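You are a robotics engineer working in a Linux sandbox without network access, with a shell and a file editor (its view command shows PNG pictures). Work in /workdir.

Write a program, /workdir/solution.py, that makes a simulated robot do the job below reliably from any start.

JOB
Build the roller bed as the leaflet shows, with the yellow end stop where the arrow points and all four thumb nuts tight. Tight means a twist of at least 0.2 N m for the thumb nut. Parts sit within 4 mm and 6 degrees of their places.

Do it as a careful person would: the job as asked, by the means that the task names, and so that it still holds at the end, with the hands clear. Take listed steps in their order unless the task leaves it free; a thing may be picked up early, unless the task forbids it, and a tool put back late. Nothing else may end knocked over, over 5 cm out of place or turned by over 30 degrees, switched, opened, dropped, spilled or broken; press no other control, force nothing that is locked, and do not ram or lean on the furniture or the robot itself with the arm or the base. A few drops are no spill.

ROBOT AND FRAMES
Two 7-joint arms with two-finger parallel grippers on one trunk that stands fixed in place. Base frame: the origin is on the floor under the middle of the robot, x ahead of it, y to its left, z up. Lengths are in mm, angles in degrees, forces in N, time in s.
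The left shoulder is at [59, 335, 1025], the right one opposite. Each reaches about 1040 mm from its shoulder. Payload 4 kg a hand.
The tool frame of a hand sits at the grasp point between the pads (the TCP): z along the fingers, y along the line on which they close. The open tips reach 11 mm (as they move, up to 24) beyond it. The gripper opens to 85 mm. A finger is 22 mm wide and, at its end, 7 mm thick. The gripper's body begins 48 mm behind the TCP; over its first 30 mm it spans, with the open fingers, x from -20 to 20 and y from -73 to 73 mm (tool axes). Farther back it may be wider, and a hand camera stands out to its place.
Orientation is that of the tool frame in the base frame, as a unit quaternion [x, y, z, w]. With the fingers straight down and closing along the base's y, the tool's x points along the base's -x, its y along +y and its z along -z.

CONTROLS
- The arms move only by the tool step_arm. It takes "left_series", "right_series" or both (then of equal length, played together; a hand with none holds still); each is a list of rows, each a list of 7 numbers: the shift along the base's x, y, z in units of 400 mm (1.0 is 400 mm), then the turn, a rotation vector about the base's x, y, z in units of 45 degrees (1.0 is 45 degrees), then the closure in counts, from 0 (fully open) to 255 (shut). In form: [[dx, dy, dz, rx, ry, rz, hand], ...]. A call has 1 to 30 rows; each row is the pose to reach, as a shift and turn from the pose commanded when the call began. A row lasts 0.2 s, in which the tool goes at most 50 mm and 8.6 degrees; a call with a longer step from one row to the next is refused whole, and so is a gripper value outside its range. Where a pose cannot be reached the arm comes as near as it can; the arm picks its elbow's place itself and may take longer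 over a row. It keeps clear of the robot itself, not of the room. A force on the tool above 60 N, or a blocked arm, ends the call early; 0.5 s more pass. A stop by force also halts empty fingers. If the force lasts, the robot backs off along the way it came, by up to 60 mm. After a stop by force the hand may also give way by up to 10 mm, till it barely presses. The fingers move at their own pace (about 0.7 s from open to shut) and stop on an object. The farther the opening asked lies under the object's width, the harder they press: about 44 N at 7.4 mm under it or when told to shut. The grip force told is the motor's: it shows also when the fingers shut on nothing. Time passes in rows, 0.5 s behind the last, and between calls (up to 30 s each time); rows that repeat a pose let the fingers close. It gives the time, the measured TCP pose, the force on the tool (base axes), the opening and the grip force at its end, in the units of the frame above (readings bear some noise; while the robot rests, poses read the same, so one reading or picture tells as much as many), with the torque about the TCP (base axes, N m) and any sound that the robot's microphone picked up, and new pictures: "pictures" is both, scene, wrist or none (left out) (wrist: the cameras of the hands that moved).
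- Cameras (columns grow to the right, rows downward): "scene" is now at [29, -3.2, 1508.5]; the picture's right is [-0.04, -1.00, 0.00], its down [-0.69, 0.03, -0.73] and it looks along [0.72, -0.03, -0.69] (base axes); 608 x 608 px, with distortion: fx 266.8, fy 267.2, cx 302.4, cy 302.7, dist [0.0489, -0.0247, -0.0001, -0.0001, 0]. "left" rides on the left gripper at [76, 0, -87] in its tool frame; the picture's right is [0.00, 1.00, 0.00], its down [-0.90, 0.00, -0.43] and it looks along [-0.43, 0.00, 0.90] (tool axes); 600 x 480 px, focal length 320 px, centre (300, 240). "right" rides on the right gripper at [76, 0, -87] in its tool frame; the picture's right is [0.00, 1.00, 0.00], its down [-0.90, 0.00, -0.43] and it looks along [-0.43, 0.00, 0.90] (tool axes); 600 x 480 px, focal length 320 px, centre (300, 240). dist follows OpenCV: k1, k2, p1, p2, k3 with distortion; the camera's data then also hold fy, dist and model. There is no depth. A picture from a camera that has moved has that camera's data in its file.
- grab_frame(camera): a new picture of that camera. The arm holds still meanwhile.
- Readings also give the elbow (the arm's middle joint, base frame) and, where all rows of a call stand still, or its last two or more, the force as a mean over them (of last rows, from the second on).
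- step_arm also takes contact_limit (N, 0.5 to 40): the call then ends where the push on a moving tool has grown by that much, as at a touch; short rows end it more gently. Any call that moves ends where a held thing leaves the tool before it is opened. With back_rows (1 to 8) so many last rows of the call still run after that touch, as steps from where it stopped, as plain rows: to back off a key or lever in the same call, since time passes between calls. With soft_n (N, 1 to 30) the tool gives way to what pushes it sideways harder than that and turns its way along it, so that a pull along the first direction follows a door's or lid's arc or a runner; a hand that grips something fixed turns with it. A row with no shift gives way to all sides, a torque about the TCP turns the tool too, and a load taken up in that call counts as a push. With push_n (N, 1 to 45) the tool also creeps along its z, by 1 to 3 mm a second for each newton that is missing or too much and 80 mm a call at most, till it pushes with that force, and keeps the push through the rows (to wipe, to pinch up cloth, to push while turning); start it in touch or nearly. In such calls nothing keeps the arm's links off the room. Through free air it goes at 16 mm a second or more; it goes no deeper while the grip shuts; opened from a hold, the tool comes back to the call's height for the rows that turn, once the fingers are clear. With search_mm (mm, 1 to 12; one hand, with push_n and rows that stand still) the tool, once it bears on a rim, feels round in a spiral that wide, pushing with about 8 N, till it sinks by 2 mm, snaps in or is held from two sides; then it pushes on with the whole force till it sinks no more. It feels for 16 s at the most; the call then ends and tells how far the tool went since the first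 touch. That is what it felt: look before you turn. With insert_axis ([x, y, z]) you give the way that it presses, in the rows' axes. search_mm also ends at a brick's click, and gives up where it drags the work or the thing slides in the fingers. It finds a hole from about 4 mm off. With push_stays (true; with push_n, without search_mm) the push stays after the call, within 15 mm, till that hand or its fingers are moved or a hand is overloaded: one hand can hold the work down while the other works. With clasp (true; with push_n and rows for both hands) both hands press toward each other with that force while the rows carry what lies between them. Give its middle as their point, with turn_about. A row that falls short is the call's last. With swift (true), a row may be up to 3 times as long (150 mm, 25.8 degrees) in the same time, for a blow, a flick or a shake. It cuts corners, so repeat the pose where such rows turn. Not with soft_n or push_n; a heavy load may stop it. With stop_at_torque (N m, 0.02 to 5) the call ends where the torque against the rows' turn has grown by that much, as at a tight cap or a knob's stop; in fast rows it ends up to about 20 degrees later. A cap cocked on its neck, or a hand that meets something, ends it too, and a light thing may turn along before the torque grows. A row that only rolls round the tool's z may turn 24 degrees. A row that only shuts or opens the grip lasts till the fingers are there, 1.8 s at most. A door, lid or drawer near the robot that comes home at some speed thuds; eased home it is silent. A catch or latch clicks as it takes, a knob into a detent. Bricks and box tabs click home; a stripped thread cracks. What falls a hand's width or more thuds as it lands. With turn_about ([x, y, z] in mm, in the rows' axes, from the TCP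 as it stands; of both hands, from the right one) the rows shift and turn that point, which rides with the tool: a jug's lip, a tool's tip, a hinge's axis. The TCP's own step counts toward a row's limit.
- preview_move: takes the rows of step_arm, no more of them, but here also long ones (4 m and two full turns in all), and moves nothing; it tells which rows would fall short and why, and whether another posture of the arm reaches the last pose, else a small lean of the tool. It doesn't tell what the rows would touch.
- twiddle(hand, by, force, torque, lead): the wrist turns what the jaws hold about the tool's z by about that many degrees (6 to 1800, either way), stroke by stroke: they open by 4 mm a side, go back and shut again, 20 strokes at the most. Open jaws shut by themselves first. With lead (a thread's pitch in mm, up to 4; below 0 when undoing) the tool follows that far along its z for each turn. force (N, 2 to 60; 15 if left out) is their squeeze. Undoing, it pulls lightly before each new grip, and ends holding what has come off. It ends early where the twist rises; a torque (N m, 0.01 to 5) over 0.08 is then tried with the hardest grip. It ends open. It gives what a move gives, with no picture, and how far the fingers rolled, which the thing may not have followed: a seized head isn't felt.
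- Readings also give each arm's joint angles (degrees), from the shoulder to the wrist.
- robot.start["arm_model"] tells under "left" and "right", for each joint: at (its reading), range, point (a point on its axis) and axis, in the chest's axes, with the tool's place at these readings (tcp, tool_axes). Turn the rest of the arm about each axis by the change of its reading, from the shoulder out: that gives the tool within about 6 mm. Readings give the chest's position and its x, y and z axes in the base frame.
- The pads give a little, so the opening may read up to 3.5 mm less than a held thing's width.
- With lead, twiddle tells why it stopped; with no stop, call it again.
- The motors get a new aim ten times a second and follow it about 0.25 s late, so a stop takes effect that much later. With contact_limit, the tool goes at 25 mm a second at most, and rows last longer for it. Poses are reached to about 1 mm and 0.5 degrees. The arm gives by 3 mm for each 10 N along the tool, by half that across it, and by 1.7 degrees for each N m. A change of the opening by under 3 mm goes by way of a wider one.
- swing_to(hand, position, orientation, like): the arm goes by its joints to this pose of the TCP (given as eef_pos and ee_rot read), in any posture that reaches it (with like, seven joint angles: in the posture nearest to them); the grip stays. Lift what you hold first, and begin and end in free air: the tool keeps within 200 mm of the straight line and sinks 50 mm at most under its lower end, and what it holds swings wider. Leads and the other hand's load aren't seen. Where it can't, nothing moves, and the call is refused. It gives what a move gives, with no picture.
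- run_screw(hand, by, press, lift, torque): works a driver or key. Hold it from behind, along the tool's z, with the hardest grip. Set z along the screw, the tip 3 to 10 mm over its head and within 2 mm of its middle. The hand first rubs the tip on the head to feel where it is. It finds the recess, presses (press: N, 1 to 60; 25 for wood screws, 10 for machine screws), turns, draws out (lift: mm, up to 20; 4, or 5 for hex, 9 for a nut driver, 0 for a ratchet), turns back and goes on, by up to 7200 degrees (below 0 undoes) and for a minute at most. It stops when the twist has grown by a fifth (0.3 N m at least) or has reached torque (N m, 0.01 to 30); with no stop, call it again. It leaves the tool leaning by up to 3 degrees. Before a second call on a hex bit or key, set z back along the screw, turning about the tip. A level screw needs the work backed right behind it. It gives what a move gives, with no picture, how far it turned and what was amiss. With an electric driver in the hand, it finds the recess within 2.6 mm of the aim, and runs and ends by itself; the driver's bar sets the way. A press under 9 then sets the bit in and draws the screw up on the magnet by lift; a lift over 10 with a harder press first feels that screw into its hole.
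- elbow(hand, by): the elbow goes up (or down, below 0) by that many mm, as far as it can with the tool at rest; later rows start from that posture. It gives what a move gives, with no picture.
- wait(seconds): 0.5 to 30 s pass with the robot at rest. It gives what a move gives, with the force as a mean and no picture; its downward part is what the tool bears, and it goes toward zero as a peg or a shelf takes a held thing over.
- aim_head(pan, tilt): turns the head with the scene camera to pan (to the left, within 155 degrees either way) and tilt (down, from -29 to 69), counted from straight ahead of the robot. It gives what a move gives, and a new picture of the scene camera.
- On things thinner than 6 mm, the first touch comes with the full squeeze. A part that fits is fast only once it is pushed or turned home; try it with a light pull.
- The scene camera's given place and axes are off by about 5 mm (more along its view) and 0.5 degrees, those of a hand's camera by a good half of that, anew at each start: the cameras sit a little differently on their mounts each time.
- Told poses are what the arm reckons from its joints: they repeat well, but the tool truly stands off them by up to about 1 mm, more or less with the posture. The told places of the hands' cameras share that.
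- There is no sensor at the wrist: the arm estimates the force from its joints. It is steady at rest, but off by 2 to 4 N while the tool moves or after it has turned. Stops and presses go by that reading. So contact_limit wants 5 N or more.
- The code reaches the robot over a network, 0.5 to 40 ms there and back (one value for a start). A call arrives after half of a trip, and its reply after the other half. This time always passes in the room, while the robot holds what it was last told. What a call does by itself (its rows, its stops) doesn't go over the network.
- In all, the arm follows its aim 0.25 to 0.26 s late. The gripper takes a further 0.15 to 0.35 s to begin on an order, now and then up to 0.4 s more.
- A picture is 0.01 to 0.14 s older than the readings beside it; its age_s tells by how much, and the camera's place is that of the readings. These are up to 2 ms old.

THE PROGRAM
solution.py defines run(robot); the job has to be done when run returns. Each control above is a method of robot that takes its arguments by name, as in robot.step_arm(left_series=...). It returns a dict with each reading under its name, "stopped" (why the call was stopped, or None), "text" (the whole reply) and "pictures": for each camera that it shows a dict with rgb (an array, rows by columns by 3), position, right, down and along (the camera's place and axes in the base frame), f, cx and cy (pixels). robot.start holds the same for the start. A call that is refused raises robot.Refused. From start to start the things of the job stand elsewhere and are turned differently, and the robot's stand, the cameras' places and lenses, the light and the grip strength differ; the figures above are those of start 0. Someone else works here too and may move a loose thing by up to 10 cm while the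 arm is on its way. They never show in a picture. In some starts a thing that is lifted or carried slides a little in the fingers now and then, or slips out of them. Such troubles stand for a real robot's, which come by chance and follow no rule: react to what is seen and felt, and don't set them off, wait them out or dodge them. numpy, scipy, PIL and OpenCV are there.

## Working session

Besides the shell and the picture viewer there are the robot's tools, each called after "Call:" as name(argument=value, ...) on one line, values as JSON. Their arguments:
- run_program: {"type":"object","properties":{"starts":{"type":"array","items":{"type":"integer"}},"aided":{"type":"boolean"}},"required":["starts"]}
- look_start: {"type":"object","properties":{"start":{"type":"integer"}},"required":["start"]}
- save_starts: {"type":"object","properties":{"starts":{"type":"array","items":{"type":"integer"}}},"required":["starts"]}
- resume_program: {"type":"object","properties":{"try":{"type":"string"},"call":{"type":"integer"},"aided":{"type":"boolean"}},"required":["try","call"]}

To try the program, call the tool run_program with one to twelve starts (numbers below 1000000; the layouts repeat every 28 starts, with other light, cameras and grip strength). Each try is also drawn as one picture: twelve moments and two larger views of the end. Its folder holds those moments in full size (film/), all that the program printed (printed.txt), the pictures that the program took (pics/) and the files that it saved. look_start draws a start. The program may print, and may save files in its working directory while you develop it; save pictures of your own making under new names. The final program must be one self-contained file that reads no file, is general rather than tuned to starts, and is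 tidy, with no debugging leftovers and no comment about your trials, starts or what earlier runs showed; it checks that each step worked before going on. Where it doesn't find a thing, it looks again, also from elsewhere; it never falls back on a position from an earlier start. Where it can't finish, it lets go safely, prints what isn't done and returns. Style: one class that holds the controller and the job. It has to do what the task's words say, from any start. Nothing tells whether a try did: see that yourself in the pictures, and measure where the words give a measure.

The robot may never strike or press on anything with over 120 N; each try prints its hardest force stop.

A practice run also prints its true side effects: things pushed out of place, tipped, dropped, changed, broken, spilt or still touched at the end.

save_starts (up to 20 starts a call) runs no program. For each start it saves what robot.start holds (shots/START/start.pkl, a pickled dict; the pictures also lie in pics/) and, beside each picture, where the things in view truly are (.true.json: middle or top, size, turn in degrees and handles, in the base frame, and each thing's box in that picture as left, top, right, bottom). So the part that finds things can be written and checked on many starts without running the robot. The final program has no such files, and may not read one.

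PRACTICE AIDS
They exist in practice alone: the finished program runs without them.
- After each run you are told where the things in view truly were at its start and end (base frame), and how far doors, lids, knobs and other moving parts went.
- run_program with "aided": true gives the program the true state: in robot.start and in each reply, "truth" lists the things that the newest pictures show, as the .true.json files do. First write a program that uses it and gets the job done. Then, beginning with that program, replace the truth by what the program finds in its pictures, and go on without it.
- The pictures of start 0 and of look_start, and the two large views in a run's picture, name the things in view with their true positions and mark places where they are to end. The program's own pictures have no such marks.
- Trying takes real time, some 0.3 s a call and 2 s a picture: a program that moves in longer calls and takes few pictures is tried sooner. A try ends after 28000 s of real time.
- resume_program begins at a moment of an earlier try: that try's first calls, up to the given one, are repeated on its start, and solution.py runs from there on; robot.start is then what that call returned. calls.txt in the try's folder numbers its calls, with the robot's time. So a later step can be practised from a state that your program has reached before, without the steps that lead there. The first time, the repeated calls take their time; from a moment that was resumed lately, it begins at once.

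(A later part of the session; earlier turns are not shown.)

```bash
cd /workdir && cat src/b_vision.py
```

```text
class RollerBedBuilder:
    def __init__(self, robot):
        self.robot = robot
        self.reading = robot.start
        self.aim = {hand: self.measured(hand) for hand in HANDS}
        self.opening = dict.fromkeys(HANDS, 85.0)
        self.held = dict.fromkeys(HANDS)
        self.mounts = {hand: SimpleNamespace(pose=np.eye(4)) for hand in HANDS}
        self.parts = []      # the base, with all that is built onto it, and the loose parts
        self.base = None
        self.seated = []     # names and slots of what is built onto the base
        self.laid_out = []   # names and poses of the parts as they were first found
        self.slides = 0      # of the base
        self.setbacks = 0    # since a part was last built in
        self.open_slots = {name: list(KINDS[name].slots) for name in KINDS if name != "base"}

    # ------------------------------------------------------------ measuring in pictures

    def view_of(self, hand, picture):
        camera = pose(*picture["position"])
        camera[:3, :3] = Rotation.from_matrix(np.c_[picture["right"], picture["down"], picture["along"]]).as_matrix()
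        image = cv2.GaussianBlur((np.asarray(picture["rgb"], np.float32) / 255) ** 0.7, (0, 0), 0.7)
        red, green, blue = np.log(image + 0.02).transpose(2, 0, 1)
        tints = {"red": np.minimum(red + blue - 2 * green - 0.15, red - blue) / 0.2,
                 "yellow": (2 * green - red - blue - 0.05) / 0.15, "blue": (blue - red - 0.25) / 0.15}
        return SimpleNamespace(
            pose=camera, mount=self.mounts[hand], tool=self.measured(hand),
            opening=self.reading[hand + "_width"], held=self.held[hand],
            image=image, tints={name: cv2.dilate(np.clip(tint, 0, 1), None) for name, tint in tints.items()},
            grain=np.median(norm(np.diff(image, axis=1), axis=2)), focal=picture["f"],
            centre=np.array([picture["cx"], picture["cy"]]) - 0.5)

    def look(self, hand):
        view = self.view_of(hand, self.robot.grab_frame(camera=hand)["pictures"][hand])
        if self.held[hand]:
            self.held[hand].pose = view.tool @ self.held[hand].grip
        return view

    @staticmethod
    def pixels(view, points):
        seen = carry(inv(view.pose @ view.mount.pose), points)
        return (seen[..., :2] / np.maximum(seen[..., 2:], 1) * view.focal + view.centre).astype(np.float32)

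    def others(self, part):
        return [other for other in self.parts if other is not part]

    def in_sight(self, view, part, points):
        """Which of these points of a part are in the picture, with nothing in front of them."""
        points = carry(part.pose, points)
        inside = (abs(self.pixels(view, points) - view.centre) < view.centre - 5).all(1)
        margin = np.array([0, 0, 0, 1.5])
        solids = [part.model.solids @ inv(part.pose), (gripper_solids(view.opening) - margin) @ inv(view.tool)]
        solids += [(other.model.solids - margin * (other is view.held)) @ inv(other.pose) for other in self.others(part)]
        inside[inside] = ~hidden(points[inside], (view.pose @ view.mount.pose)[:3, 3], np.vstack(solids))
        return inside

    def visible_edges(self, view, part):
        eye = (inv(part.pose) @ view.pose @ view.mount.pose)[:3, 3]
        return part.model.edges[self.in_sight(view, part, outline(part.model.edges, eye))]

    def match(self, view, part, edges, reach):
        """Looks across each edge sample for the edge in the picture, within reach pixels.

        Gives how far off it lies, how clear it is (0 to 1), and how a step of the part and a step
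        of the camera would move the sample."""
        placed = inv(view.pose @ view.mount.pose) @ part.pose
        points = outline(edges, inv(placed)[:3, 3])
        seen = carry(placed, points)
        plane = np.cross(seen, edges[:, 3:6] @ placed[:3, :3].T)
        plane /= norm(plane[:, :2], axis=1, keepdims=True) + 1e-9
        across = plane[:, None, None, :2]
        steps = np.arange(-reach - 1, reach + 1.01, 0.5)
        grid = (self.pixels(view, carry(part.pose, points))[:, None, None] + steps[:, None, None] * across
                + np.array([[-1], [0], [1]]) * across[..., ::-1] * [1, -1])
        profile = cv2.remap(view.image, grid.reshape(len(edges), -1, 2).astype(np.float32), None, cv2.INTER_LINEAR,
                            borderMode=cv2.BORDER_REPLICATE).reshape(len(edges), -1, 3, 3).mean(2)
        slope = norm(profile[:, 2:] - profile[:, :-2], axis=2)
        before, middle, after, steps = slope[:, :-2], slope[:, 1:-1], slope[:, 2:], steps[2:-2]
        peaks = middle * (middle >= before) * (middle > after)
        best = np.arange(len(edges)), (np.sqrt(peaks) * np.exp(-(steps / reach) ** 2)).argmax(1)
        bend = np.minimum(before[best] - 2 * middle[best] + after[best], -1e-6)
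        miss = steps[best[1]] + np.clip(0.25 * (before[best] - after[best]) / bend, -0.5, 0.5)
        pull = plane * view.focal / seen[:, 2:]
        part_pull = pull @ placed[:3, :3]
        return SimpleNamespace(miss=miss, clear=np.clip((peaks[best] - 0.003 - view.grain) / 0.025, 0, 1),
                               by_part=np.c_[part_pull, np.radians(np.cross(points, part_pull))],
                               by_camera=-np.c_[pull, np.radians(np.cross(seen, pull))])

    def fit(self, views, loose, reaches=(6, 4, 3, 2, 2)):
        """Adjusts the poses of parts, camera mounts or views till the parts' edges meet those in the pictures.

        loose pairs each of these things with how far its pose may be off."""
        column = {id(thing): slice(6 * i, 6 * i + 6) for i, (thing, _) in enumerate(loose)}
        first = [thing.pose for thing, _ in loose]
        axes = block_diag(*[thing.posture.frame[:3, :3] if hasattr(thing, "model") else np.eye(3)
                            for thing, _ in loose for _ in ("shift", "turn")])
        stiffness = axes * np.concatenate([slack for _, slack in loose]) ** -2.0 @ axes.T
        sightings = [(view, part, self.visible_edges(view, part))
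                     for view in views for part, _ in loose if hasattr(part, "model")]
        for reach in reaches:
            normal = stiffness.copy()
            drive = stiffness @ np.concatenate([offset(thing.pose, was) for (thing, _), was in zip(loose, first)])
            for view, part, edges in sightings:
                if len(edges) < 5:
                    continue
                found = self.match(view, part, edges, reach)
                weight = found.clear / (1 + (found.miss / (0.25 * reach)) ** 2) * 5 / reach ** 2
                effect = np.zeros((len(edges), len(drive)))
                effect[:, column[id(part)]] = found.by_part
                for thing in (view, view.mount):
                    if id(thing) in column:
                        effect[:, column[id(thing)]] = found.by_camera
                normal += effect.T @ (effect * weight[:, None])
                drive += effect.T @ (weight * found.miss)
            step = np.linalg.solve(normal, drive)
            for thing, _ in loose:
                thing.pose = thing.pose @ nudge(step[column[id(thing)]])

    def edges_met(self, view, part):
        """A part's visible edge samples, and how surely the picture has an edge at each."""
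        edges = self.visible_edges(view, part)
        if len(edges) < 10:
            return edges, np.zeros(len(edges))
        found = self.match(view, part, edges, 2)
        return edges, (abs(found.miss) < 1.2) * np.minimum(2 * found.clear, 1)

    def agreement(self, views, part):
        """How well the pictures bear out a part's pose, 0 to 1: by its lengthwise edges, its other edges and its colour."""
        edges, met = map(np.concatenate, zip(*[self.edges_met(view, part) for view in views]))
        if len(edges) < 10:
            return 0.0
        lengthwise = abs(edges[:, 3]) > 0.8
        score = np.sqrt(np.prod([(met[group].sum() + 1) / (group.sum() + 2.5) for group in (lengthwise, ~lengthwise)]))
        if part.model.colour:
            spots = carry(part.pose, part.model.paint)[None]
            tint = [cv2.remap(view.tints[part.model.colour], self.pixels(view, spots), None, cv2.INTER_LINEAR) for view in views]
            score *= min(1.0, 0.4 + 2 * np.mean(tint))
        return score

    # ------------------------------------------------------------ finding parts

    def unexplained(self, view):
        """A mask that hides the edges of the known parts in a picture."""
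        mask = np.ones(view.image.shape[:2], np.uint8)
        for part in self.parts:
            edges = self.visible_edges(view, part)
            points = outline(edges, (inv(part.pose) @ view.pose @ view.mount.pose)[:3, 3])
            strokes = np.stack([points + s * 5 * edges[:, 3:6] for s in SIGNS], 1)
            cv2.polylines(mask, list(self.pixels(view, carry(part.pose, strokes)).round().astype(np.int32)), False, 0, 3)
        return mask.astype(np.float32)

    def likely_poses(self, view, model, resting, mask, middle, span, count):
        """Where, within span of a middle, the outline of a part that rests so best matches the picture."""
        cell, bins = 2.0, 12
        above = carry(inv(resting), np.array([0, 0, 1e5]))
        points, along = outline(model.edges, above), model.edges[:, 3:6] @ resting[:3, :3].T
        keep = ~hidden(points, above, model.solids) & (abs(along[:, 2]) < 0.5)
        lengthwise = abs(model.edges[keep, 3]) > 0.8
        weights = 1 / np.where(lengthwise, lengthwise.sum(), (~lengthwise).sum())
        weights /= weights.sum()
        bearings = np.degrees(np.arctan2(along[keep, 1], along[keep, 0]))
        points = carry(resting, points[keep])
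        size = norm(points[:, :2], axis=1).max()
        rim, inner = int(size / cell) + 2, int(span / cell)
        axis = np.arange(-inner - rim, inner + rim + 1) * cell

        def from_above(image, height):
            grid = np.stack(np.broadcast_arrays(middle[0] + axis[:, None], middle[1] + axis, height), -1)
            return cv2.remap(image, self.pixels(view, grid), None, cv2.INTER_LINEAR, borderMode=cv2.BORDER_REPLICATE)

        def edge_maps(height):
            flat = from_above(view.image, height)
            by_x, by_y = cv2.Sobel(flat, -1, 0, 1, scale=0.125), cv2.Sobel(flat, -1, 1, 0, scale=0.125)
            slopes = [norm(by_y * np.cos(a) - by_x * np.sin(a), axis=2)
                      for a in np.linspace(0, np.pi, bins, endpoint=False, dtype=np.float32)]
            fresh = from_above(mask, height)
            return [cv2.dilate(np.clip((slopes[i] - 2 * slopes[i - bins // 2] - 0.004) / 0.03, 0, 1) * fresh, None)
                    for i in range(bins)]

        def gather(maps, places, yaw, shares):
            total = np.zeros((2 * inner + 1,) * 2, np.float32)
            cells = np.rint(carry(pose(yaw=yaw), places)[:, :2] / cell).astype(int) + rim
            for image, (i, j), share in zip(maps, cells, shares):
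                total += float(share) * image[i:i + len(total), j:j + len(total)]
            return total

        levels = np.round(points[:, 2] / 4)
        answers = {level: edge_maps(points[levels == level, 2].mean()) for level in set(levels)}
        paint = carry(resting, model.paint)
        tint = cv2.dilate(from_above(view.tints[model.colour], paint[:, 2].mean()), None) if model.colour else None
        best, best_yaw = np.zeros((2, 2 * inner + 1, 2 * inner + 1), np.float32)
        for yaw in np.arange(0, 360, np.degrees(2.5 * cell / size)):
            ways = np.rint((bearings + yaw) / 180 * bins).astype(int) % bins
            score = gather([answers[level][way] for level, way in zip(levels, ways)], points, yaw, weights)
            if model.colour:
                score *= 0.5 + gather([tint] * len(paint), paint, yaw, [0.5 / len(paint)] * len(paint))
            best_yaw[score > best] = yaw
            np.maximum(best, score, out=best)
        best = cv2.GaussianBlur(best, (0, 0), 0.6)
        for _ in range(count):
            i, j = np.unravel_index(best.argmax(), best.shape)
            yield pose(middle[0] + axis[rim + i], middle[1] + axis[rim + j], 0, best_yaw[i, j]) @ resting
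            best[max(i - 4, 0):i + 5, max(j - 4, 0):j + 5] = 0

    def mind_notches(self, view, part):
        """Turns the pose of a rail round if the picture shows the notches on its other side, and mends a miscount of them."""
        if part.posture is not KINDS["rail"].postures[0]:
            return
        spots = np.array([[x + dx, s * 7.0, RAIL] for s in SIGNS for x in NOTCHES for dx in (-13, 0, 13)])
        colours = cv2.remap(view.image, self.pixels(view, carry(part.pose, spots))[None], None, cv2.INTER_LINEAR)
        before, notch, after = colours.reshape(2, 6, 3, 3).transpose(2, 0, 1, 3)
        shown = self.in_sight(view, part, spots).reshape(2, 6, 3).all((0, 2))
        open_side, closed_side = norm(before + after - 2 * notch, axis=2) @ shown
        self.note("notches", round(open_side, 2), round(closed_side, 2), shown.sum())
        if closed_side > open_side:
            part.pose = part.pose @ pose(yaw=180)
        found, scores = part.pose, {}
        for shift in NOTCHES[:5] - NOTCHES[2]:
            part.pose = found @ pose(shift)
            scores[shift] = self.agreement([view], part) - 0.04 * (shift != 0)
        part.pose = found @ pose(max(scores, key=scores.get))

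    def overlaps(self, part):
        """Whether a part would take up room that a known one has."""
        points = carry(part.pose, part.model.edges[:, :3])
        solids = np.vstack([other.model.solids @ inv(other.pose) for other in self.others(part)] + [NOWHERE])
        return np.mean(distances(points, solids) < 4) > 0.3

    def guesses(self, view, name, heights, *where):
        """Postures and poses in which the picture may show a part of a kind; heights pairs each posture with a height to lie at."""
        mask = self.unexplained(view)
        for lie, height in heights:
            for guess in self.likely_poses(view, KINDS[name].model, raised(lie.resting, TABLE + height), mask, *where):
                for yaw in (0, 180) if name in ("base", "rail") else (0,):
                    yield lie, guess @ lie.frame @ pose(yaw=yaw) @ inv(lie.frame)

    def spot(self, views, name, lie, guess, slack):
        """The part that comes of fitting a guess to the pictures."""
        part = SimpleNamespace(name=name, model=KINDS[name].model, posture=lie, pose=guess, stray=False)
        self.fit(views, [(part, slack)], (4, 3, 3, 2, 2) if len(views) == 1 else (12, 8, 6, 4, 3, 2, 2))
        self.mind_notches(views[0], part)
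        return part

    def survey(self, views):
        """Adds the parts that the pictures show as they are laid out."""
        for name in ("base", "nut", "stop", "keeper", "rail", "roller"):
            upright, rest, found = KINDS[name].postures[0], KINDS[name].rest, []
            for view in views if self.missing(name) else []:
                for guess in self.guesses(view, name, [(upright, rest)], view.pose[:2, 3] + [170, 0], 270, 6):
                    part = self.spot([view], name, *guess, LYING * [1, 1, 8, 1, 1, 1])
                    found.append((self.agreement([view], part), part))
            for score, part in sorted(found, key=lambda entry: -entry[0]):
                part.pose = raised(level(part.pose) @ upright.resting, rest)
                if score > 0.55 and self.missing(name) and not self.overlaps(part):
                    self.note("search", name, round(score, 2), part.pose[:3, 3].round(1), round(heading(part.pose), 1), self.missing(name))
                    self.parts.append(part)

    def suspects(self, views, name, middle, span):
        """Fallen or moved parts that the pictures may show, each with the weight of the unexplained edges that speak for it."""
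        masks, postures = [self.unexplained(view) for view in views], KINDS[name].postures
        guesses = list(self.guesses(views[0], name, product(postures, (0, 14, 30, 48)), middle, span, 2))
        guesses += [(postures[0], raised(self.base.pose @ slot, height)) for slot in self.open_slots[name] for height in (0, 12)
                    if norm((self.base.pose @ slot)[:2, 3] - middle) < span]
        for guess in guesses:
            part, weight = self.spot(views, name, *guess, FALLEN if len(views) > 1 else FALLEN / 4), 0.0
            for view, mask in zip(views, masks):
                edges, met = self.edges_met(view, part)
                points = outline(edges, (inv(part.pose) @ view.pose @ view.mount.pose)[:3, 3])
                columns, rows = self.pixels(view, carry(part.pose, points)).round().astype(int).T
                weight += (met - 0.4) @ (mask[rows, columns] * np.where(abs(edges[:, 3]) > 0.8, 0.3, 1))
            proof, (x, y) = self.agreement(views, part), part.pose[:2, 3]
            lowest = carry(part.pose, part.model.skin)[:, 2].min()
            if weight > 0 and TABLE - 6 < lowest < TABLE + 80 and WORKSPACE[0] < x < WORKSPACE[1] and abs(y) < WORKSPACE[2]:
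                yield weight * proof, proof, part

    def loose(self, name):
        return [part for part in self.parts if part.name == name]

    def missing(self, name):
        return (1 if name == "base" else len(self.open_slots[name])) - len(self.loose(name))

    def calibrate(self, views):
        """Finds how the cameras sit on the hands, from the parts seen from above and from two sides."""
        parts = [(part, LYING * [1, 1, 0.2, 0.2, 0.2, 1]) for part in self.parts]
        mounts = [(mount, MOUNT) for mount in self.mounts.values()]
        self.fit(views, parts + mounts, (6, 6, 4, 3, 2))
        for yaw in (-70, 70):
            views += self.side_views(yaw)
            self.fit(views, parts + mounts + [(view, TOLD) for view in views], (8, 6, 4, 3, 2, 2))
            self.note("mounts", *[offset(np.eye(4), m.pose).round(2) for m in self.mounts.values()])

    def side_views(self, yaw):
        self.move({hand: tool_pose(650, self.base.pose[1, 3] + side * 155, TABLE + 150, yaw)
                   for hand, side in HANDS.items()})
        return [self.look(hand) for hand in HANDS]

    def measure(self, views, part, slack, reaches=(5, 4, 3, 2, 2), guesses=()):
        """Fits one part to pictures; if they don't bear it out, the part keeps its pose."""
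        was = best = part.pose
        top = KINDS[part.name].proof
        for count, guess in enumerate([was, *guesses]):
            part.pose = guess
            self.fit(views, [(part, slack)], reaches)
            score = self.agreement(views, part) - (count > 0) * (0.04 + 0.008 * norm(offset(was, guess)))
            if score > top:
                top, best = score, part.pose
            if top > 0.75:
                break
        part.pose = best
        self.note("measure", part.name, round(top, 2), count, offset(was, part.pose).round(2))
        return best is not was

    def track_base(self, view):
        """Corrects the base's pose by a close picture, which may show little of it."""
        was = level(self.base.pose)
        fits = []
        for slack, reaches in ((STEADY, (4, 3, 2, 2)), (LYING, (12, 8, 6, 4, 3, 2))):
            self.base.pose = was
            self.fit([view], [(self.base, slack)], reaches)
            _, met = self.edges_met(view, self.base)
            fits.append(((met.sum() + 5) / (len(met) + 5) - 0.1 * len(fits), self.base.pose))
        share, self.base.pose = max(fits, key=lambda entry: entry[0])
        self.note("base", len(met), np.round([f[0] for f in fits], 2), offset(was, self.base.pose).round(2))
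        if share < 0.4:
            self.base.pose = was
            raise RuntimeError("the base isn't where it was")
```

```bash
cd /workdir && awk '$1+0>=318 && $1+0<=380 && $2 ~ /^t/' runs/025_start113/log.txt | grep -v -e search -e notches | sed -E 's/  */ /g; s/\[ /[/g' | cut -c1-260
```

```text
318 t453 move | l [582. 140.6 862.6 -3. -0.5] e[0.2 -0.2 0.5 -0.2 0.1 -0.1] F[-0.3, 0.1, 1.3] T[0.04, 0.09, 0.1] w34.3 J[27, 43, 13, 79, -10, 59, -9]
319 t454 move | l [582. 140.6 912.6 -3. -0.5] e[0.4 -0. 0.7 -0.2 0.1 -0.1] F[-1.1, 0.6, 1.2] T[-0.1, -0.04, 0.09] w59.5 J[27, 39, 13, 75, -9, 66, -10]
321 t455 move | l [585.7 210.5 912.7 -3. -0.5] e[-0.4 -0. 0.3 -0.2 -0. -0.1] F[1.5, -0.3, 0.5] T[-0.09, 0.32, -0.04] w59.5 J[21, 37, 15, 79, -10, 64, -2]
322 t455 base 381 [0.86 0.77] [0.22 -0.31 0.38 0. 0.02 0.05]
322 t455 measure nut 0.95 0 [-0.48 0.2 -0.3 -0.02 0.32 0. ]
322 t455 seated [-0.48 0.2 -0.38 -0.48 0.2 -0.23]
323 t460 move | l [581. 140.6 866.4 135. 0. ] e[-0.1 -0.3 -0. -0. -0.1 0.1] F[0.7, 0.7, 1.2] T[-0.36, -0.06, 0.16] w37.7 J[44, 49, 47, 79, -37, 68, -128]
324 t461 move | l [581. 140.6 858.8 135. 0. ] e[0.3 -0.2 0.5 -0.1 -0. 0.3] F[-0.1, -2.0, 1.5] T[0.02, -0.34, 0.16] w37.7 J[44, 49, 47, 80, -37, 67, -128]
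325 t461 base 211 [0.79 0.66] [-0.2 -0.8 0.13 -0.03 0.01 -0.2 ]
325 t461 measure nut 0.93 0 [-0.18 0.21 -0.27 0. -0.01 0. ]
325 t461 gap 5.9 False
326 t463 move | l [580.8 140.9 823.6 135. 0. ] e[0.5 -0.1 0.4 -0.1 -0.1 0.1] F[0.0, 1.6, -0.2] T[-0.28, 0.02, 0.04] w37.7 J[43, 52, 45, 82, -39, 63, -126]
327 t468 move | l [580.8 140.9 822.8 -135. 0. ] e[0. 0. 0.8 -0.2 0. 0. ] F[-0.4, 0.6, 0.7] T[0.15, 0.08, 0.09] w24.8 J[-6, 58, -54, 79, 48, 67, 82]
328 t474 move | l [580.8 140.9 822.8 135. 0. ] e[0.8 -0.5 0.6 0.2 0.2 -0.1] F[-0.1, 0.0, 0.5] T[0.2, -0.09, 0.0] w37.7 J[51, 59, 63, 82, -54, 71, -117]
329 t479 move | l [580.8 140.9 822.1 -135. 0. ] e[0.5 -0.2 0.9 -0.1 -0.1 -0. ] F[-2.0, 0.4, 2.6] T[0.01, -0.06, -0.1] w24.8 J[-8, 60, -59, 79, 52, 70, 79]
330 t484 move | l [580.8 140.9 822.1 135. 0. ] e[0.3 0.3 0.2 -0. -0. -0.1] F[-0.9, 1.0, 1.3] T[-0.03, -0.09, -0.07] w38.1 J[50, 59, 62, 82, -53, 71, -118]
331 t489 move | l [580.8 140.9 821.3 -135. 0. ] e[0.3 0.4 1. -0.4 0.3 0.1] F[-0.5, 1.0, 1.4] T[-0.02, 0.18, 0.18] w24.8 J[-9, 62, -63, 80, 56, 72, 77]
332 t495 move | l [580.8 140.9 821.3 135. 0. ] e[0.4 0. 0.5 0.1 0.2 -0.1] F[1.0, 1.1, -0.2] T[-0.02, 0.16, -0.17] w38.1 J[49, 56, 58, 82, -49, 68, -120]
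333 t500 move | l [580.8 140.9 820.6 -135. 0. ] e[0.4 0.3 1.3 -0.2 0.4 0.2] F[-2.2, 1.9, 0.7] T[-0.22, 0.05, -0.18] w24.8 J[-10, 65, -67, 80, 60, 75, 75]
334 t505 move | l [580.8 140.9 820.6 135. 0. ] e[-0.2 -0.1 -0.3 -0. 0.1 -0. ] F[-0.4, 0.9, 0.9] T[-0.07, -0.05, 0.04] w38.1 J[52, 61, 66, 82, -56, 73, -116]
335 t510 move | l [580.8 140.9 819.8 -135. 0. ] e[0.3 0.1 0.8 -0.3 0.2 0.1] F[-2.7, 1.4, 2.0] T[-0.02, -0.06, -0.16] w24.8 J[-8, 61, -60, 80, 54, 70, 78]
336 t516 move | l [580.8 140.9 819.8 135. 0. ] e[0.7 0.3 -0.4 0.2 -0.1 0.1] F[0.4, 0.6, 0.5] T[-0.08, 0.27, -0.15] w38.1 J[52, 61, 66, 82, -57, 74, -116]
337 t520 move | l [580.8 140.9 819.1 -135. 0. ] e[0.4 0.3 0.9 -0.1 0.2 0.2] F[-1.8, 1.9, 2.4] T[-0.04, 0.24, -0.12] w24.8 J[-8, 61, -60, 80, 54, 70, 78]
338 t526 move | l [580.8 140.9 819.1 135. 0. ] e[0.3 0.4 0.4 -0. 0.2 -0.1] F[1.6, -0.2, -1.1] T[-0.06, 0.14, 0.02] w38.1 J[49, 57, 57, 83, -50, 68, -119]
339 t531 move | l [580.8 140.9 818.3 -135. 0. ] e[0.2 0.1 0.7 -0.3 0.1 0.1] F[-1.4, -1.9, 2.1] T[0.46, 0.09, -0.16] w24.8 J[-7, 59, -55, 80, 49, 67, 81]
340 t537 move | l [580.8 140.9 818.3 135. 0. ] e[0.4 -0.5 -0.3 -0. -0.4 0. ] F[-0.2, 1.3, 0.9] T[-0.28, -0.13, -0.14] w37.7 J[52, 61, 66, 82, -56, 73, -116]
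341 t542 move | l [580.8 140.9 817.6 -135. 0. ] e[0.4 0.3 0.8 -0.1 0.3 0.1] F[-1.9, -0.1, 1.6] T[0.21, 0.15, 0.04] w25.2 J[-9, 62, -62, 80, 56, 71, 77]
342 t547 move | l [580.8 140.9 817.6 135. 0. ] e[0.4 -0.1 -0.3 0.1 0. 0.1] F[-1.3, 0.2, 1.7] T[-0.11, -0.38, 0.12] w38.1 J[50, 59, 62, 82, -53, 70, -118]
343 t553 move | l [580.8 140.9 816.8 -135. 0. ] e[-2.4 -6.1 10.1 -0.7 -0.2 0.8] F[-9.5, -5.3, 14.5] T[-0.01, -0.12, -0.22] w27.5 J[-10, 64, -67, 80, 59, 74, 76]
344 t559 move | l [580.8 140.9 816.8 135. 0. ] e[0.5 0.3 -0.7 -0. 0.1 -0. ] F[-0.7, 1.9, 0.4] T[-0.22, -0.25, 0.16] w38.1 J[50, 58, 60, 82, -52, 70, -118]
345 t560 move | l [580.8 140.9 816.8 131. 0. ] e[0.3 0.1 -0.5 -0.2 0.1 -0. ] F[1.0, 1.8, 1.1] T[-0.44, 0.1, -0.06] w38.1 J[50, 58, 60, 83, -52, 69, -114]
346 t561 move | l [580.8 140.9 816.8 135. 0. ] e[0.2 -0.1 -0.2 -0. 0.3 0. ] F[1.4, 1.4, -0.7] T[-0.11, 0.19, -0.09] w38.1 J[50, 58, 60, 83, -52, 69, -118]
347 t562 move | l [580.8 140.9 816.8 131. 0. ] e[0.2 -0.3 0.5 -0. 0.1 -0. ] F[-0.7, 1.4, -0.5] T[-0.33, -0.32, -0.05] w38.1 J[50, 58, 59, 82, -51, 69, -114]
348 t563 move | l [580.8 140.9 816.8 135. 0. ] e[0. -0.4 -0.5 -0.3 0.1 0.1] F[0.8, 1.3, -0.2] T[-0.2, -0.06, -0.13] w38.1 J[50, 58, 60, 83, -52, 69, -118]
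349 t564 grip | l [580.8 140.9 816.8 135. 0. ] e[0. -0.4 -0.6 0.2 0. 0.1] F[0.1, 0.7, -0.4] T[-0.21, -0.11, -0.09] w0.0 J[50, 58, 60, 83, -52, 69, -118]
350 t565 move | l [580.8 140.9 816.8 129. 0. ] e[0. 0.2 -0. -0.1 0. 0.1] F[-1.1, 1.0, 0.6] T[0.05, -0.2, -0.22] w0.0 J[49, 58, 59, 83, -51, 68, -113]
351 t566 move | l [580.8 140.9 816.8 123. 0. ] e[0.1 0.3 0.1 0. 0.1 0.1] F[-0.5, 1.4, -0.2] T[0.05, -0.08, -0.09] w0.0 J[49, 57, 57, 82, -50, 68, -107]
352 t567 move | l [580.8 140.9 816.8 117. 0. ] e[0.3 -0.1 -0.3 0.1 0.2 0.1] F[-0.5, 1.4, 0.1] T[-0.16, -0.06, -0.05] w0.0 J[49, 57, 57, 82, -50, 68, -102]
353 t568 move | l [580.8 140.9 816.8 111. 0. ] e[0.2 -0.3 -0.3 0. 0.2 0.1] F[-0.1, 1.9, 0.2] T[-0.26, 0.06, -0.14] w0.0 J[48, 56, 56, 82, -49, 67, -96]
354 t569 move | l [580.8 140.9 816.8 105. 0. ] e[0.1 -0.4 0.3 -0. 0.2 0.1] F[2.1, 2.4, -1.0] T[-0.35, 0.4, -0.05] w0.0 J[48, 56, 54, 82, -48, 66, -91]
355 t570 move | l [580.8 140.9 816.8 99. 0. ] e[0.9 0.3 0.3 0.1 0.2 0.1] F[1.2, 1.0, 1.4] T[-0.15, 0.68, -0.13] w0.0 J[47, 55, 53, 82, -46, 66, -86]
356 t571 move | l [580.8 140.9 816.8 93. 0. ] e[0.7 0.1 -0. 0.1 0.2 0.1] F[1.0, 1.8, 1.0] T[-0.05, 0.45, -0.05] w0.0 J[46, 55, 52, 82, -45, 65, -80]
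357 t572 move | l [580.8 140.9 816.8 87. 0. ] e[0.7 -0.5 -0.2 0. -0.1 0.1] F[1.0, 0.7, 0.6] T[0.31, 0.33, -0.17] w0.0 J[46, 54, 50, 82, -44, 65, -75]
358 t572 move | l [580.8 140.9 816.8 81. 0. ] e[0.6 0.1 -0.1 0.1 -0.1 0.2] F[1.2, 2.4, -0.1] T[-0.04, 0.25, 0.28] w0.0 J[45, 54, 49, 82, -43, 64, -70]
359 t573 move | l [580.8 140.9 816.8 75. 0. ] e[0.4 -0.7 0.2 -0.2 -0.1 0.1] F[-0.2, 2.9, -0.7] T[-0.22, 0.21, -0.08] w0.0 J[45, 54, 48, 82, -42, 64, -64]
360 t574 move | l [580.8 140.9 816.8 69. 0. ] e[0.4 -0.2 -0.1 0.1 -0.1 0.1] F[-0.8, 3.2, 1.0] T[-0.1, 0.14, -0.04] w0.0 J[45, 53, 47, 82, -41, 63, -59]
361 t575 move | l [580.8 140.9 816.8 63. 0. ] e[0. -0.6 -0.5 -0.1 -0.1 0.2] F[0.5, 3.0, -0.7] T[-0.18, 0.3, 0.1] w0.0 J[44, 53, 46, 82, -40, 62, -54]
362 t576 move | l [580.8 140.9 816.8 57. 0. ] e[0. -0.1 -0. 0.1 -0.1 0.2] F[-1.2, 2.1, -0.7] T[-0.05, 0.09, -0.05] w0.0 J[43, 52, 44, 82, -38, 62, -49]
363 t577 move | l [580.8 140.9 816.8 51. 0. ] e[0. -0.2 -0.4 0.2 -0.1 0.3] F[-0.2, 2.0, -0.6] T[-0.21, 0.36, -0.09] w0.0 J[42, 52, 42, 82, -37, 61, -44]
364 t578 move | l [580.8 140.9 816.8 45. 0. ] e[-0.1 -0.6 -0.1 0. -0.1 0.2] F[0.3, 1.9, -0.9] T[0.1, 0.58, -0.02] w0.0 J[42, 51, 41, 82, -36, 60, -39]
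365 t579 move | l [580.8 140.9 816.8 39. 0. ] e[0.7 -0.6 0.1 0.3 0.1 0. ] F[0.2, 3.1, -1.6] T[-0.38, 0.35, -0.01] w0.0 J[41, 51, 40, 82, -35, 60, -33]
366 t580 move | l [580.8 140.9 816.8 33. 0. ] e[0.7 -0.4 -0.4 0.2 0.1 0.1] F[1.5, 2.8, -0.7] T[-0.05, 0.64, -0.02] w0.0 J[40, 51, 38, 82, -34, 60, -28]
367 t581 move | l [580.8 140.9 816.8 27. 0. ] e[0.6 -0.2 0.3 0.1 0.1 0.1] F[1.3, 3.3, -1.0] T[-0.24, 0.49, 0.09] w0.0 J[40, 50, 37, 82, -32, 59, -23]
368 t582 move | l [580.8 140.9 816.8 21. 0. ] e[0.5 -0.2 0.1 -0. 0.2 0. ] F[0.4, 3.0, 0.0] T[-0.13, 0.64, -0.01] w0.0 J[39, 50, 35, 82, -31, 59, -18]
369 t583 move | l [580.8 140.9 816.8 15. 0. ] e[0.6 -0.1 0.3 0.2 0.2 0.1] F[0.7, 4.0, -1.2] T[-0.28, 0.66, -0.1] w0.0 J[38, 50, 34, 82, -30, 58, -13]
370 t584 move | l [580.8 140.9 816.8 9. 0. ] e[-0.3 0.1 0.1 -0.1 0.1 0.1] F[-0.7, 3.5, -0.9] T[-0.04, 0.29, 0.03] w0.0 J[38, 49, 33, 82, -30, 58, -7]
371 t585 move | l [580.8 140.9 816.8 3. 0. ] e[0.6 0. 0.1 0.1 0.1 0. ] F[-0.7, 3.2, 0.6] T[-0.21, 0.36, -0.1] w0.0 J[37, 49, 32, 82, -28, 58, -2]
372 t586 move | l [580.8 140.9 816.8 -3. 0. ] e[0.2 -0.5 -0.3 0.1 0.2 0.1] F[1.2, 4.6, -0.1] T[-0.45, 0.68, -0.01] w0.0 J[36, 49, 30, 82, -27, 57, 3]
372 t586 twists [0.02 -0.01 0.03 -0.05 -0.14 -0.01 0.03 -0.06 0.03 -0.05 0.03 -0.09 0.36 0. 0.04 0.18 0.03 -0.01 0.06 0.07 0.06 0.17 0.07 -0.02 0.11 -0.02 0.07] -0.08 22.1 LOOSE
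373 t587 grip | l [580.8 140.9 816.8 -3. 0. ] e[0.2 -0.5 -0.2 0.1 0.2 0.1] F[1.2, 4.6, -0.4] T[-0.5, 0.62, 0.02] w32.0 J[36, 49, 30, 82, -27, 57, 3]
374 t588 move | l [580.8 140.9 841.8 -3. 0. ] e[0. 0.1 -0.1 0.1 0.1 0.1] F[0.9, 2.7, -0.1] T[-0.12, 0.61, -0.05] w32.0 J[37, 47, 31, 80, -25, 60, 2]
375 t589 move | l [580.8 140.9 866.1 -3. 0. ] e[0.3 0. 0.2 0.1 0.1 0.1] F[1.0, 2.7, 0.5] T[-0.17, 0.48, 0.05] w38.1 J[37, 45, 31, 79, -24, 63, 1]
376 t594 move | l [580.8 140.9 866.1 135. 0. ] e[0.2 0.3 -0.2 -0. 0. -0.3] F[0.9, -0.1, 0.2] T[0.11, 0.12, -0.14] w38.1 J[51, 55, 63, 80, -49, 74, -120]
377 t595 move | l [580.8 140.9 851.8 135. 0. ] e[0.1 0. -0.3 -0. 0. -0.3] F[-0.5, 1.3, 0.8] T[-0.27, -0.26, -0.09] w38.1 J[50, 56, 62, 81, -50, 73, -120]
378 t595 base 166 [0.04 -0.05] [0.03 0.63 0.04 -0. 0. -0.03]
378 t595 SETBACK the base isn't where it was
379 t596 grip | l [580.8 140.9 851.8 135. 0. ] e[0.1 -0.1 -0.1 -0. 0. -0.3] F[0.1, 1.9, 0.8] T[-0.24, -0.12, -0.05] w45.9 J[50, 56, 62, 81, -50, 73, -120]
380 t597 move | l [580.8 140.9 910. 135. 0. ] e[0.2 -0.2 0. -0. -0. -0.1] F[0.0, 0.5, 0.0] T[-0.15, -0.05, -0.1] w45.9 J[50, 52, 64, 76, -46, 79, -123]
```

```bash
cd /workdir && awk '$1+0>=520 && $1+0<=556 && $2 ~ /^t/' runs/025_start115/log.txt | grep -v -e search -e notches | sed -E 's/  */ /g; s/\[ /[/g' | cut -c1-290; ls runs/025_start113/film runs/025_start113/c*.pkl; sed -n '341,345p' runs/025_start113/calls.txt | cut -c1-300
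```

```text
520 t947 move | l [714.7 117.9 863.3 -1.7 -26.1] e[0.6 -0.3 0.6 0. 0.1 -0.2] F[-0.4, -0.9, -0.2] T[0.52, 0.2, -0.06] w34.5 J[44, 51, 42, 80, -40, 37, 9]
521 t948 move | l [714.7 117.9 913.3 -1.7 -26.1] e[-0.2 0.3 0.2 0. 0.1 -0.2] F[0.5, 0.0, 0.1] T[0.22, 0.29, -0.16] w60.5 J[45, 47, 45, 77, -37, 43, 6]
523 t949 move | l [716.8 187.9 913.3 -1.7 -26.1] e[-0.4 0.1 -0.6 0.1 0.1 -0.2] F[2.3, -1.5, 0.0] T[0.42, 0.43, -0.04] w60.5 J[38, 44, 43, 82, -39, 40, 16]
524 t949 base 351 [0.81 0.72] [0.14 0.12 0.15 0. 0. 0.09]
524 t949 measure nut 0.96 0 [-0.55 0.08 0.53 0.01 0.27 0. ]
524 t949 seated [-0.55 0.08 0.46 -0.55 0.08 0.59]
525 t954 move | l [720.6 117.9 866.2 135. 0. ] e[-0.3 -0.1 -0.5 -0. -0.1 -0.2] F[-0.2, -0.6, -3.5] T[0.17, 0.23, -0.11] w38.4 J[30, 70, 60, 32, -54, 93, -138]
526 t955 move | l [720.6 117.9 859.3 135. 0. ] e[0.4 0.3 -0.9 -0.2 -0.1 -0.2] F[-0.8, 0.0, -2.5] T[0.02, 0.35, 0.05] w38.4 J[30, 70, 60, 33, -54, 92, -137]
527 t955 base 267 [0.79 0.7 ] [0.17 0.26 0.1 0.01 0.01 0.04]
527 t955 measure nut 0.91 0 [0.04 -0.14 -0.63 0. -0.01 -0. ]
527 t955 gap 6.02 False
528 t957 move | l [720.7 117.7 823.6 135. 0. ] e[0.4 0.2 -0.4 -0.2 -0.1 -0.2] F[-0.3, 0.7, -0.6] T[-0.02, -0.12, -0.1] w38.4 J[32, 72, 59, 36, -54, 88, -136]
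529 t962 move | l [720.7 117.7 822.9 -135. 0. ] e[0. -0.1 -0.1 0. 0.2 -0.2] F[-0.4, 0.6, 0.9] T[-0.13, -0.12, -0.22] w25.2 J[8, 72, -46, 33, 44, 84, 104]
530 t969 move | l [720.7 117.7 822.9 135. 0. ] e[-0.3 0.2 -1.1 -0. -0.2 -0.2] F[0.3, 0.7, 0.1] T[-0.02, 0.0, -0.17] w37.6 J[29, 70, 46, 36, -42, 84, -139]
531 t974 move | l [720.7 117.7 822.1 -135. 0. ] e[-0.3 -0.5 -0.2 -0.2 0.2 -0.2] F[-0.4, -3.4, 2.6] T[0.1, -0.14, -0.09] w25.2 J[7, 72, -48, 34, 45, 84, 103]
532 t981 move | l [720.7 117.7 822.1 135. 0. ] e[-0.5 -0. -1. -0. -0.1 -0.2] F[0.7, -0.2, 0.1] T[0.27, 0.03, -0.22] w37.6 J[31, 71, 54, 36, -50, 86, -137]
533 t986 move | l [720.7 117.7 821.4 -135. 0. ] e[-0.2 -0.5 -0.6 0. 0.2 -0.2] F[-1.3, 0.6, 1.0] T[0.04, -0.12, -0.19] w24.8 J[9, 70, -37, 34, 35, 82, 106]
534 t993 move | l [720.7 117.7 821.4 135. 0. ] e[-0.3 0.2 -1.1 0.1 0.2 -0.3] F[-1.0, 1.5, 0.8] T[-0.11, -0.3, 0.01] w37.6 J[32, 72, 58, 37, -53, 86, -136]
535 t998 move | l [720.7 117.7 820.6 -135. 0. ] e[-0.1 -0.3 -0.8 -0.1 -0.1 -0.1] F[-1.3, -2.0, -0.6] T[0.21, 0.01, -0.15] w25.2 J[7, 73, -51, 33, 48, 85, 103]
536 t1005 move | l [720.7 117.7 820.6 135. 0. ] e[-0.1 0.1 -0.9 -0.1 0.1 -0.1] F[0.3, -0.7, 0.6] T[-0.03, -0.13, -0.23] w37.6 J[28, 69, 41, 37, -38, 83, -140]
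537 t1011 move | l [720.7 117.7 819.9 -135. 0. ] e[0. -0.3 -1. 0.2 0.1 -0.2] F[0.6, 0.0, -0.1] T[-0.09, 0.02, -0.15] w24.8 J[7, 73, -53, 33, 50, 86, 102]
538 t1017 move | l [720.7 117.7 819.9 135. 0. ] e[-0.1 -0.3 -1.5 0.1 -0. -0.1] F[0.7, 0.1, 0.6] T[0.03, -0.05, -0.17] w37.6 J[30, 71, 51, 37, -48, 85, -138]
539 t1023 move | l [720.7 117.7 819.1 -135. 0. ] e[0.2 -0.1 -0.4 -0.2 -0.1 -0.1] F[-1.7, -0.4, 2.3] T[0.06, -0.38, -0.09] w24.8 J[9, 71, -39, 33, 37, 83, 106]
540 t1029 move | l [720.7 117.7 819.1 135. 0. ] e[-0.2 -0.2 -1.1 -0. -0.1 -0.1] F[0.3, 0.5, 0.2] T[0.08, -0.06, -0.15] w37.6 J[29, 70, 46, 36, -43, 84, -139]
541 t1034 move | l [720.7 117.7 818.4 -135. 0. ] e[0.1 -0. -0.6 -0.3 0.1 -0.2] F[1.6, 0.3, 1.8] T[-0.12, 0.07, -0.12] w24.8 J[8, 72, -46, 34, 43, 84, 104]
542 t1041 move | l [720.7 117.7 818.4 135. 0. ] e[0.2 0.1 -0.7 -0. 0. -0.3] F[0.3, 0.7, -1.0] T[-0.06, 0.18, -0.16] w37.6 J[30, 70, 47, 37, -44, 84, -138]
543 t1047 move | l [720.7 117.7 817.6 -135. 0. ] e[0.2 -0. -0.7 0. 0.2 -0.2] F[-0.5, 0.8, 1.1] T[-0.2, -0.17, -0.21] w25.2 J[8, 72, -46, 34, 44, 84, 103]
544 t1053 move | l [720.7 117.7 817.6 135. 0. ] e[0.1 -0.1 -0.7 -0. 0. -0.3] F[0.4, 0.0, 0.8] T[0.21, -0.14, -0.18] w37.6 J[30, 70, 49, 37, -46, 84, -138]
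545 t1058 move | l [720.7 117.7 816.9 -135. 0. ] e[4.3 -2.3 -0.8 106.3 -1.3 -2.6] F[-3.5, -0.1, 1.8] T[-0.27, -0.21, -0.13] w24.8 J[13, 68, -12, 34, 9, 78, 9] STOP stopped in row 10 (left hand): the held thing left the tool; the commanded pose is now the measured one
546 t1059 grip | l [725. 115.4 816.1 -28.7 -1.3] e[1.2 2.7 -0.6 0.6 -0.2 -0.2] F[1.9, 2.5, 0.9] T[-0.03, -0.14, -0.03] w30.8 J[13, 68, -12, 35, 9, 78, 9]
547 t1060 move | l [725. 115.4 841.1 -28.7 -1.3] e[-1. 3.8 -25. 1.1 1.5 0.7] F[7.6, -0.5, -11.0] T[0.32, -0.34, 0.32] w30.4 J[14, 68, -12, 32, 9, 80, 8]
548 t1062 move | l [725. 115.4 866.1 -28.7 -1.3] e[-4.8 10.3 -50.6 2.1 3.3 0.6] F[-0.6, 0.5, 1.0] T[0.07, -0.35, 0.08] w38.0 J[14, 70, -11, 30, 9, 84, 7] STOP stopped in row 2 (left hand): the arm was blocked (hand on something outside); the commanded pose is now the measured one
548 t1062 SETBACK the left hand was stopped: stopped in row 2 (left hand): the arm was blocked (hand on something outside); the commanded pose is now the measured one
549 t1063 grip | l [720.2 125.7 815.5 -26.6 2. ] e[1.3 3.1 -0.9 0. 0. 0. ] F[2.7, 3.8, -1.3] T[0.08, -0.16, 0.16] w44.9 J[14, 70, -11, 29, 9, 84, 8]
550 t1064 move | l [720.2 125.7 910. -26.6 2. ] e[-1.9 -0.5 -10.3 -0.5 0.9 -0.1] F[0.7, -0.3, -2.2] T[0.25, -0.05, -0.03] w46.0 J[15, 70, -11, 13, 8, 100, 9]
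551 t1065 move | l [720.2 125.7 910. -26.6 2. ] e[-0.7 -1.3 0.8 -0.6 -0. -0. ] F[0.3, -0.7, 3.1] T[0.07, -0.33, -0.22] w46.0 J[15, 69, -11, 13, 8, 100, 9]
552 t1066 grip | r [520. -430. 1000. 0. -10.] e[0.2 0.1 0.9 0.3 0.1 -0. ] F[-4.0, 2.8, -2.5] T[0.11, -0.86, -0.06] w46.4 J[-28, 19, -18, 94, 5, 58, 9]
553 t1067 move | r [520. -430. 1000. 0. -10.] e[0.2 0.1 0.9 0.3 0.1 -0. ] F[-3.9, 2.7, -2.5] T[0.12, -0.84, -0.08] w46.4 J[-28, 19, -18, 94, 5, 58, 9]
554 t1068 move | r [520. -430. 1000. 0. -10.] e[0.2 0.1 0.9 0.3 0.1 -0. ] F[-3.6, 2.7, -2.6] T[0.1, -0.8, -0.06] w46.4 J[-28, 19, -18, 94, 5, 58, 9]
554 t1068 CHECKPOINT stock
runs/025_start113/c0000.pkl
runs/025_start113/c0011.pkl
runs/025_start113/c0039.pkl
runs/025_start113/c0095.pkl
runs/025_start113/c0117.pkl
runs/025_start113/c0139.pkl
runs/025_start113/c0161.pkl
runs/025_start113/c0183.pkl
runs/025_start113/c0205.pkl
runs/025_start113/c0227.pkl
runs/025_start113/c0251.pkl
runs/025_start113/c0276.pkl
runs/025_start113/c0300.pkl
runs/025_start113/c0384.pkl
runs/025_start113/c0475.pkl
runs/025_start113/c0502.pkl
runs/025_start113/c0594.pkl
runs/025_start113/c0620.pkl
runs/025_start113/c0710.pkl
runs/025_start113/c0736.pkl
runs/025_start113/c0828.pkl
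runs/025_start113/c0854.pkl
runs/025_start113/c0946.pkl

runs/025_start113/film:
00_0s.png
01_53s.png
02_96s.png
03_158s.png
04_222s.png
05_311s.png
06_435s.png
07_601s.png
08_782s.png
09_969s.png
10_1135s.png
11_1332s.png
341 541.7 s step_arm
342 547.4 s step_arm
343 552.8 s step_arm
344 559.3 s step_arm
345 560.2 s step_arm
```

```bash
cd /workdir && for r in runs/025_*; do echo $r; grep -A14 ' slide ' $r/log.txt | grep -E 'w[0-9]\.|w1[789]\.|w2[01]\.' | sed -E 's/ J\[[^]]*\]//g; s/  */ /g; s/\[ /[/g' | cut -c1-170 | head -4; done
```

```text
runs/025_start109
42 t82 move | l [548.7 -19.4 811.2 -92.2 0. ] e[0.3 0.3 -0.4 -0. 0.2 -0.1] F[-1.7, 0.7, -1.3] T[-0.16, -0.22, 0.02] w19.6
44 t84 move | l [548.7 -19.4 775.9 -92.2 -0. ] e[-0.1 -0. 0.2 -0. 0.2 -0.1] F[1.8, -0.3, 0.6] T[0.07, 0.09, 0.21] w19.6
45 t85 grip | l [548.7 -19.4 775.9 -92.2 -0. ] e[-0.1 -0. 0.3 -0. 0.1 -0.1] F[1.4, -0.4, 0.4] T[0.11, 0.01, 0.21] w4.0
46 t86 move | l [548.7 -19.4 845.4 -92.2 -0. ] e[0.3 -0. 0.6 -0. 0.2 -0. ] F[1.4, -0.1, -0.3] T[0.01, -0.02, 0.16] w4.0
runs/025_start110
42 t80 move | l [580.1 -11.2 811.3 -87.5 0. ] e[-0.2 0.5 0. -0. -0. -0. ] F[-1.5, -0.1, 0.0] T[0.05, -0.13, -0.09] w20.3
44 t82 move | l [579.9 -11.2 776.2 -87.6 0. ] e[-0.4 0.2 -0.3 -0. -0.1 0.1] F[0.0, 2.1, -0.4] T[-0.39, -0.02, 0.1] w20.3
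45 t84 grip | l [579.9 -11.2 776.2 -87.6 0. ] e[-0.4 0.2 -0.4 -0. -0.1 0.1] F[-0.5, 2.0, 0.4] T[-0.38, -0.07, 0.08] w4.0
46 t85 move | l [579.9 -11.2 845.4 -87.6 0. ] e[-0.1 0.2 -0.1 -0. -0. 0. ] F[0.1, 1.9, -0.1] T[-0.25, 0.08, -0.08] w4.0
runs/025_start111
42 t82 move | l [551.2 29.4 811.2 -86.3 -0. ] e[-0.7 0.3 -0.4 0.1 0. -0.2] F[-1.0, 1.1, -1.8] T[-0.42, -0.44, 0.05] w20.4
44 t85 move | l [551.4 29.7 776.2 -86.4 0. ] e[-0.4 -0.6 0.1 0.1 0. -0.2] F[1.3, -0.1, 0.7] T[0.28, 0.28, -0.18] w20.4
45 t86 grip | l [551.4 29.7 776.2 -86.4 0. ] e[-0.4 -0.6 0.1 0.1 -0.1 -0.1] F[1.2, -0.3, 0.5] T[0.16, 0.24, -0.15] w3.9
46 t87 move | l [551.4 29.7 845.3 -86.4 0. ] e[-0.1 0.4 0.2 0.1 0. -0.2] F[0.4, 1.3, -0.3] T[0.09, 0.12, -0.25] w3.9
runs/025_start112
69 t142 move | l [546.6 15. 811.3 -96.2 0. ] e[0.1 -0.3 -0.4 0. -0. -0. ] F[0.5, 0.8, -0.1] T[0.16, 0.16, 0.12] w19.6
71 t145 move | l [546.4 15.1 776.3 -96.2 0. ] e[-0.4 0. 0.1 0. -0. -0. ] F[-0.3, -0.2, -1.3] T[-0.18, -0.14, 0.19] w19.6
72 t146 grip | l [546.4 15.1 776.3 -96.2 0. ] e[-0.4 0. 0.2 0. -0. -0. ] F[0.0, -0.7, -1.1] T[-0.06, -0.11, 0.14] w4.0
73 t147 move | l [546.4 15.1 845.3 -96.2 0. ] e[0.1 -0.2 0.6 0. -0. -0. ] F[0.4, 0.9, -1.4] T[-0.05, 0.0, 0.02] w4.0
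runs/025_start113
42 t81 move | l [553.5 -48.2 811.2 -88.2 0. ] e[0.4 0.6 -0.2 -0.2 -0. -0.2] F[0.7, -0.1, 1.0] T[0.07, 0.31, -0.06] w19.7
44 t84 move | l [553.7 -48.5 776.3 -88.2 0. ] e[0.6 0.2 -0.1 -0.1 -0. -0.2] F[-1.9, -0.2, 1.5] T[0.36, -0.27, -0.16] w19.7
45 t85 grip | l [553.7 -48.5 776.3 -88.2 0. ] e[0.6 0.1 0.1 -0.1 -0. -0.2] F[-1.9, 0.4, 1.2] T[0.16, -0.25, -0.18] w4.1
46 t86 move | l [553.7 -48.5 845.2 -88.2 0. ] e[-0.5 0.1 -0.3 -0.1 -0. -0.2] F[-1.0, 0.2, -1.7] T[0.17, -0.15, -0.2] w4.1
runs/025_start114
88 t149 grip | r [623.7 -48.2 785.3 91.6 -20. ] e[-0.2 0. -0.1 -0.1 0. 0.1] F[0.1, 0.0, 1.4] T[-0.08, 0.19, 0.08] w20.1
89 t152 move | r [566. -35.7 785. 90.8 -20. ] e[13.5 -5.8 4.5 -0.6 -0.1 -1.4] F[18.3, -3.2, 0.9] T[-0.06, 0.26, -0.38] w20.1
90 t153 move | r [552.6 -30. 785. 90.8 -20. ] e[15. -8.1 4.2 -0.9 0.3 -1.5] F[18.9, -4.5, -2.1] T[-0.33, 0.45, -0.06] w20.1
91 t155 move | r [568.7 -38.3 785.2 89.3 -20. ] e[-0.9 0.5 0.9 -0.1 0.2 0. ] F[-1.7, -0.6, 4.8] T[-0.19, -0.08, -0.16] w20.1
runs/025_start115
42 t81 move | l [540.2 -41. 811.3 -102.5 0. ] e[0. 0.2 0. 0.2 0.1 -0.2] F[0.8, -0.5, -0.3] T[0.18, 0.19, -0.16] w19.6
44 t83 move | l [540.1 -41.5 776.3 -102.5 0. ] e[0.3 0. -0.1 0.2 0.1 -0.2] F[-1.4, 0.2, 1.0] T[-0.06, 0.01, 0.01] w19.6
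45 t85 grip | l [540.1 -41.5 776.3 -102.5 0. ] e[0.3 0. 0. 0.2 0.1 -0.2] F[-1.3, 0.7, 0.5] T[-0.19, -0.02, 0.04] w4.0
46 t86 move | l [540.1 -41.5 845.4 -102.5 0. ] e[0.4 -0.2 0.4 0.2 0. 0.2] F[-1.6, -0.4, -0.8] T[-0.21, -0.08, 0.15] w4.0
runs/025_start116
42 t81 move | l [553.2 44.8 811.1 -88.6 0. ] e[-0. 0.1 -0.2 -0.1 -0. 0.2] F[0.2, 1.3, 0.7] T[-0.24, 0.07, -0.1] w19.6
44 t83 move | l [553.4 44.6 776.1 -88.6 0. ] e[0.2 -0. -0.2 -0.1 -0.1 0.1] F[0.7, 0.5, -0.5] T[-0.05, 0.07, 0.1] w19.6
45 t84 grip | l [553.4 44.6 776.1 -88.6 0. ] e[0.3 -0. 0.1 -0.1 -0.1 0.1] F[1.5, -0.1, 0.2] T[0.18, 0.16, 0.07] w3.9
46 t86 move | l [553.4 44.6 844.6 -88.6 0. ] e[0.1 0.6 0.6 -0.1 -0.1 0.1] F[-0.2, -1.9, -0.5] T[0.3, -0.07, -0.01] w3.9
```

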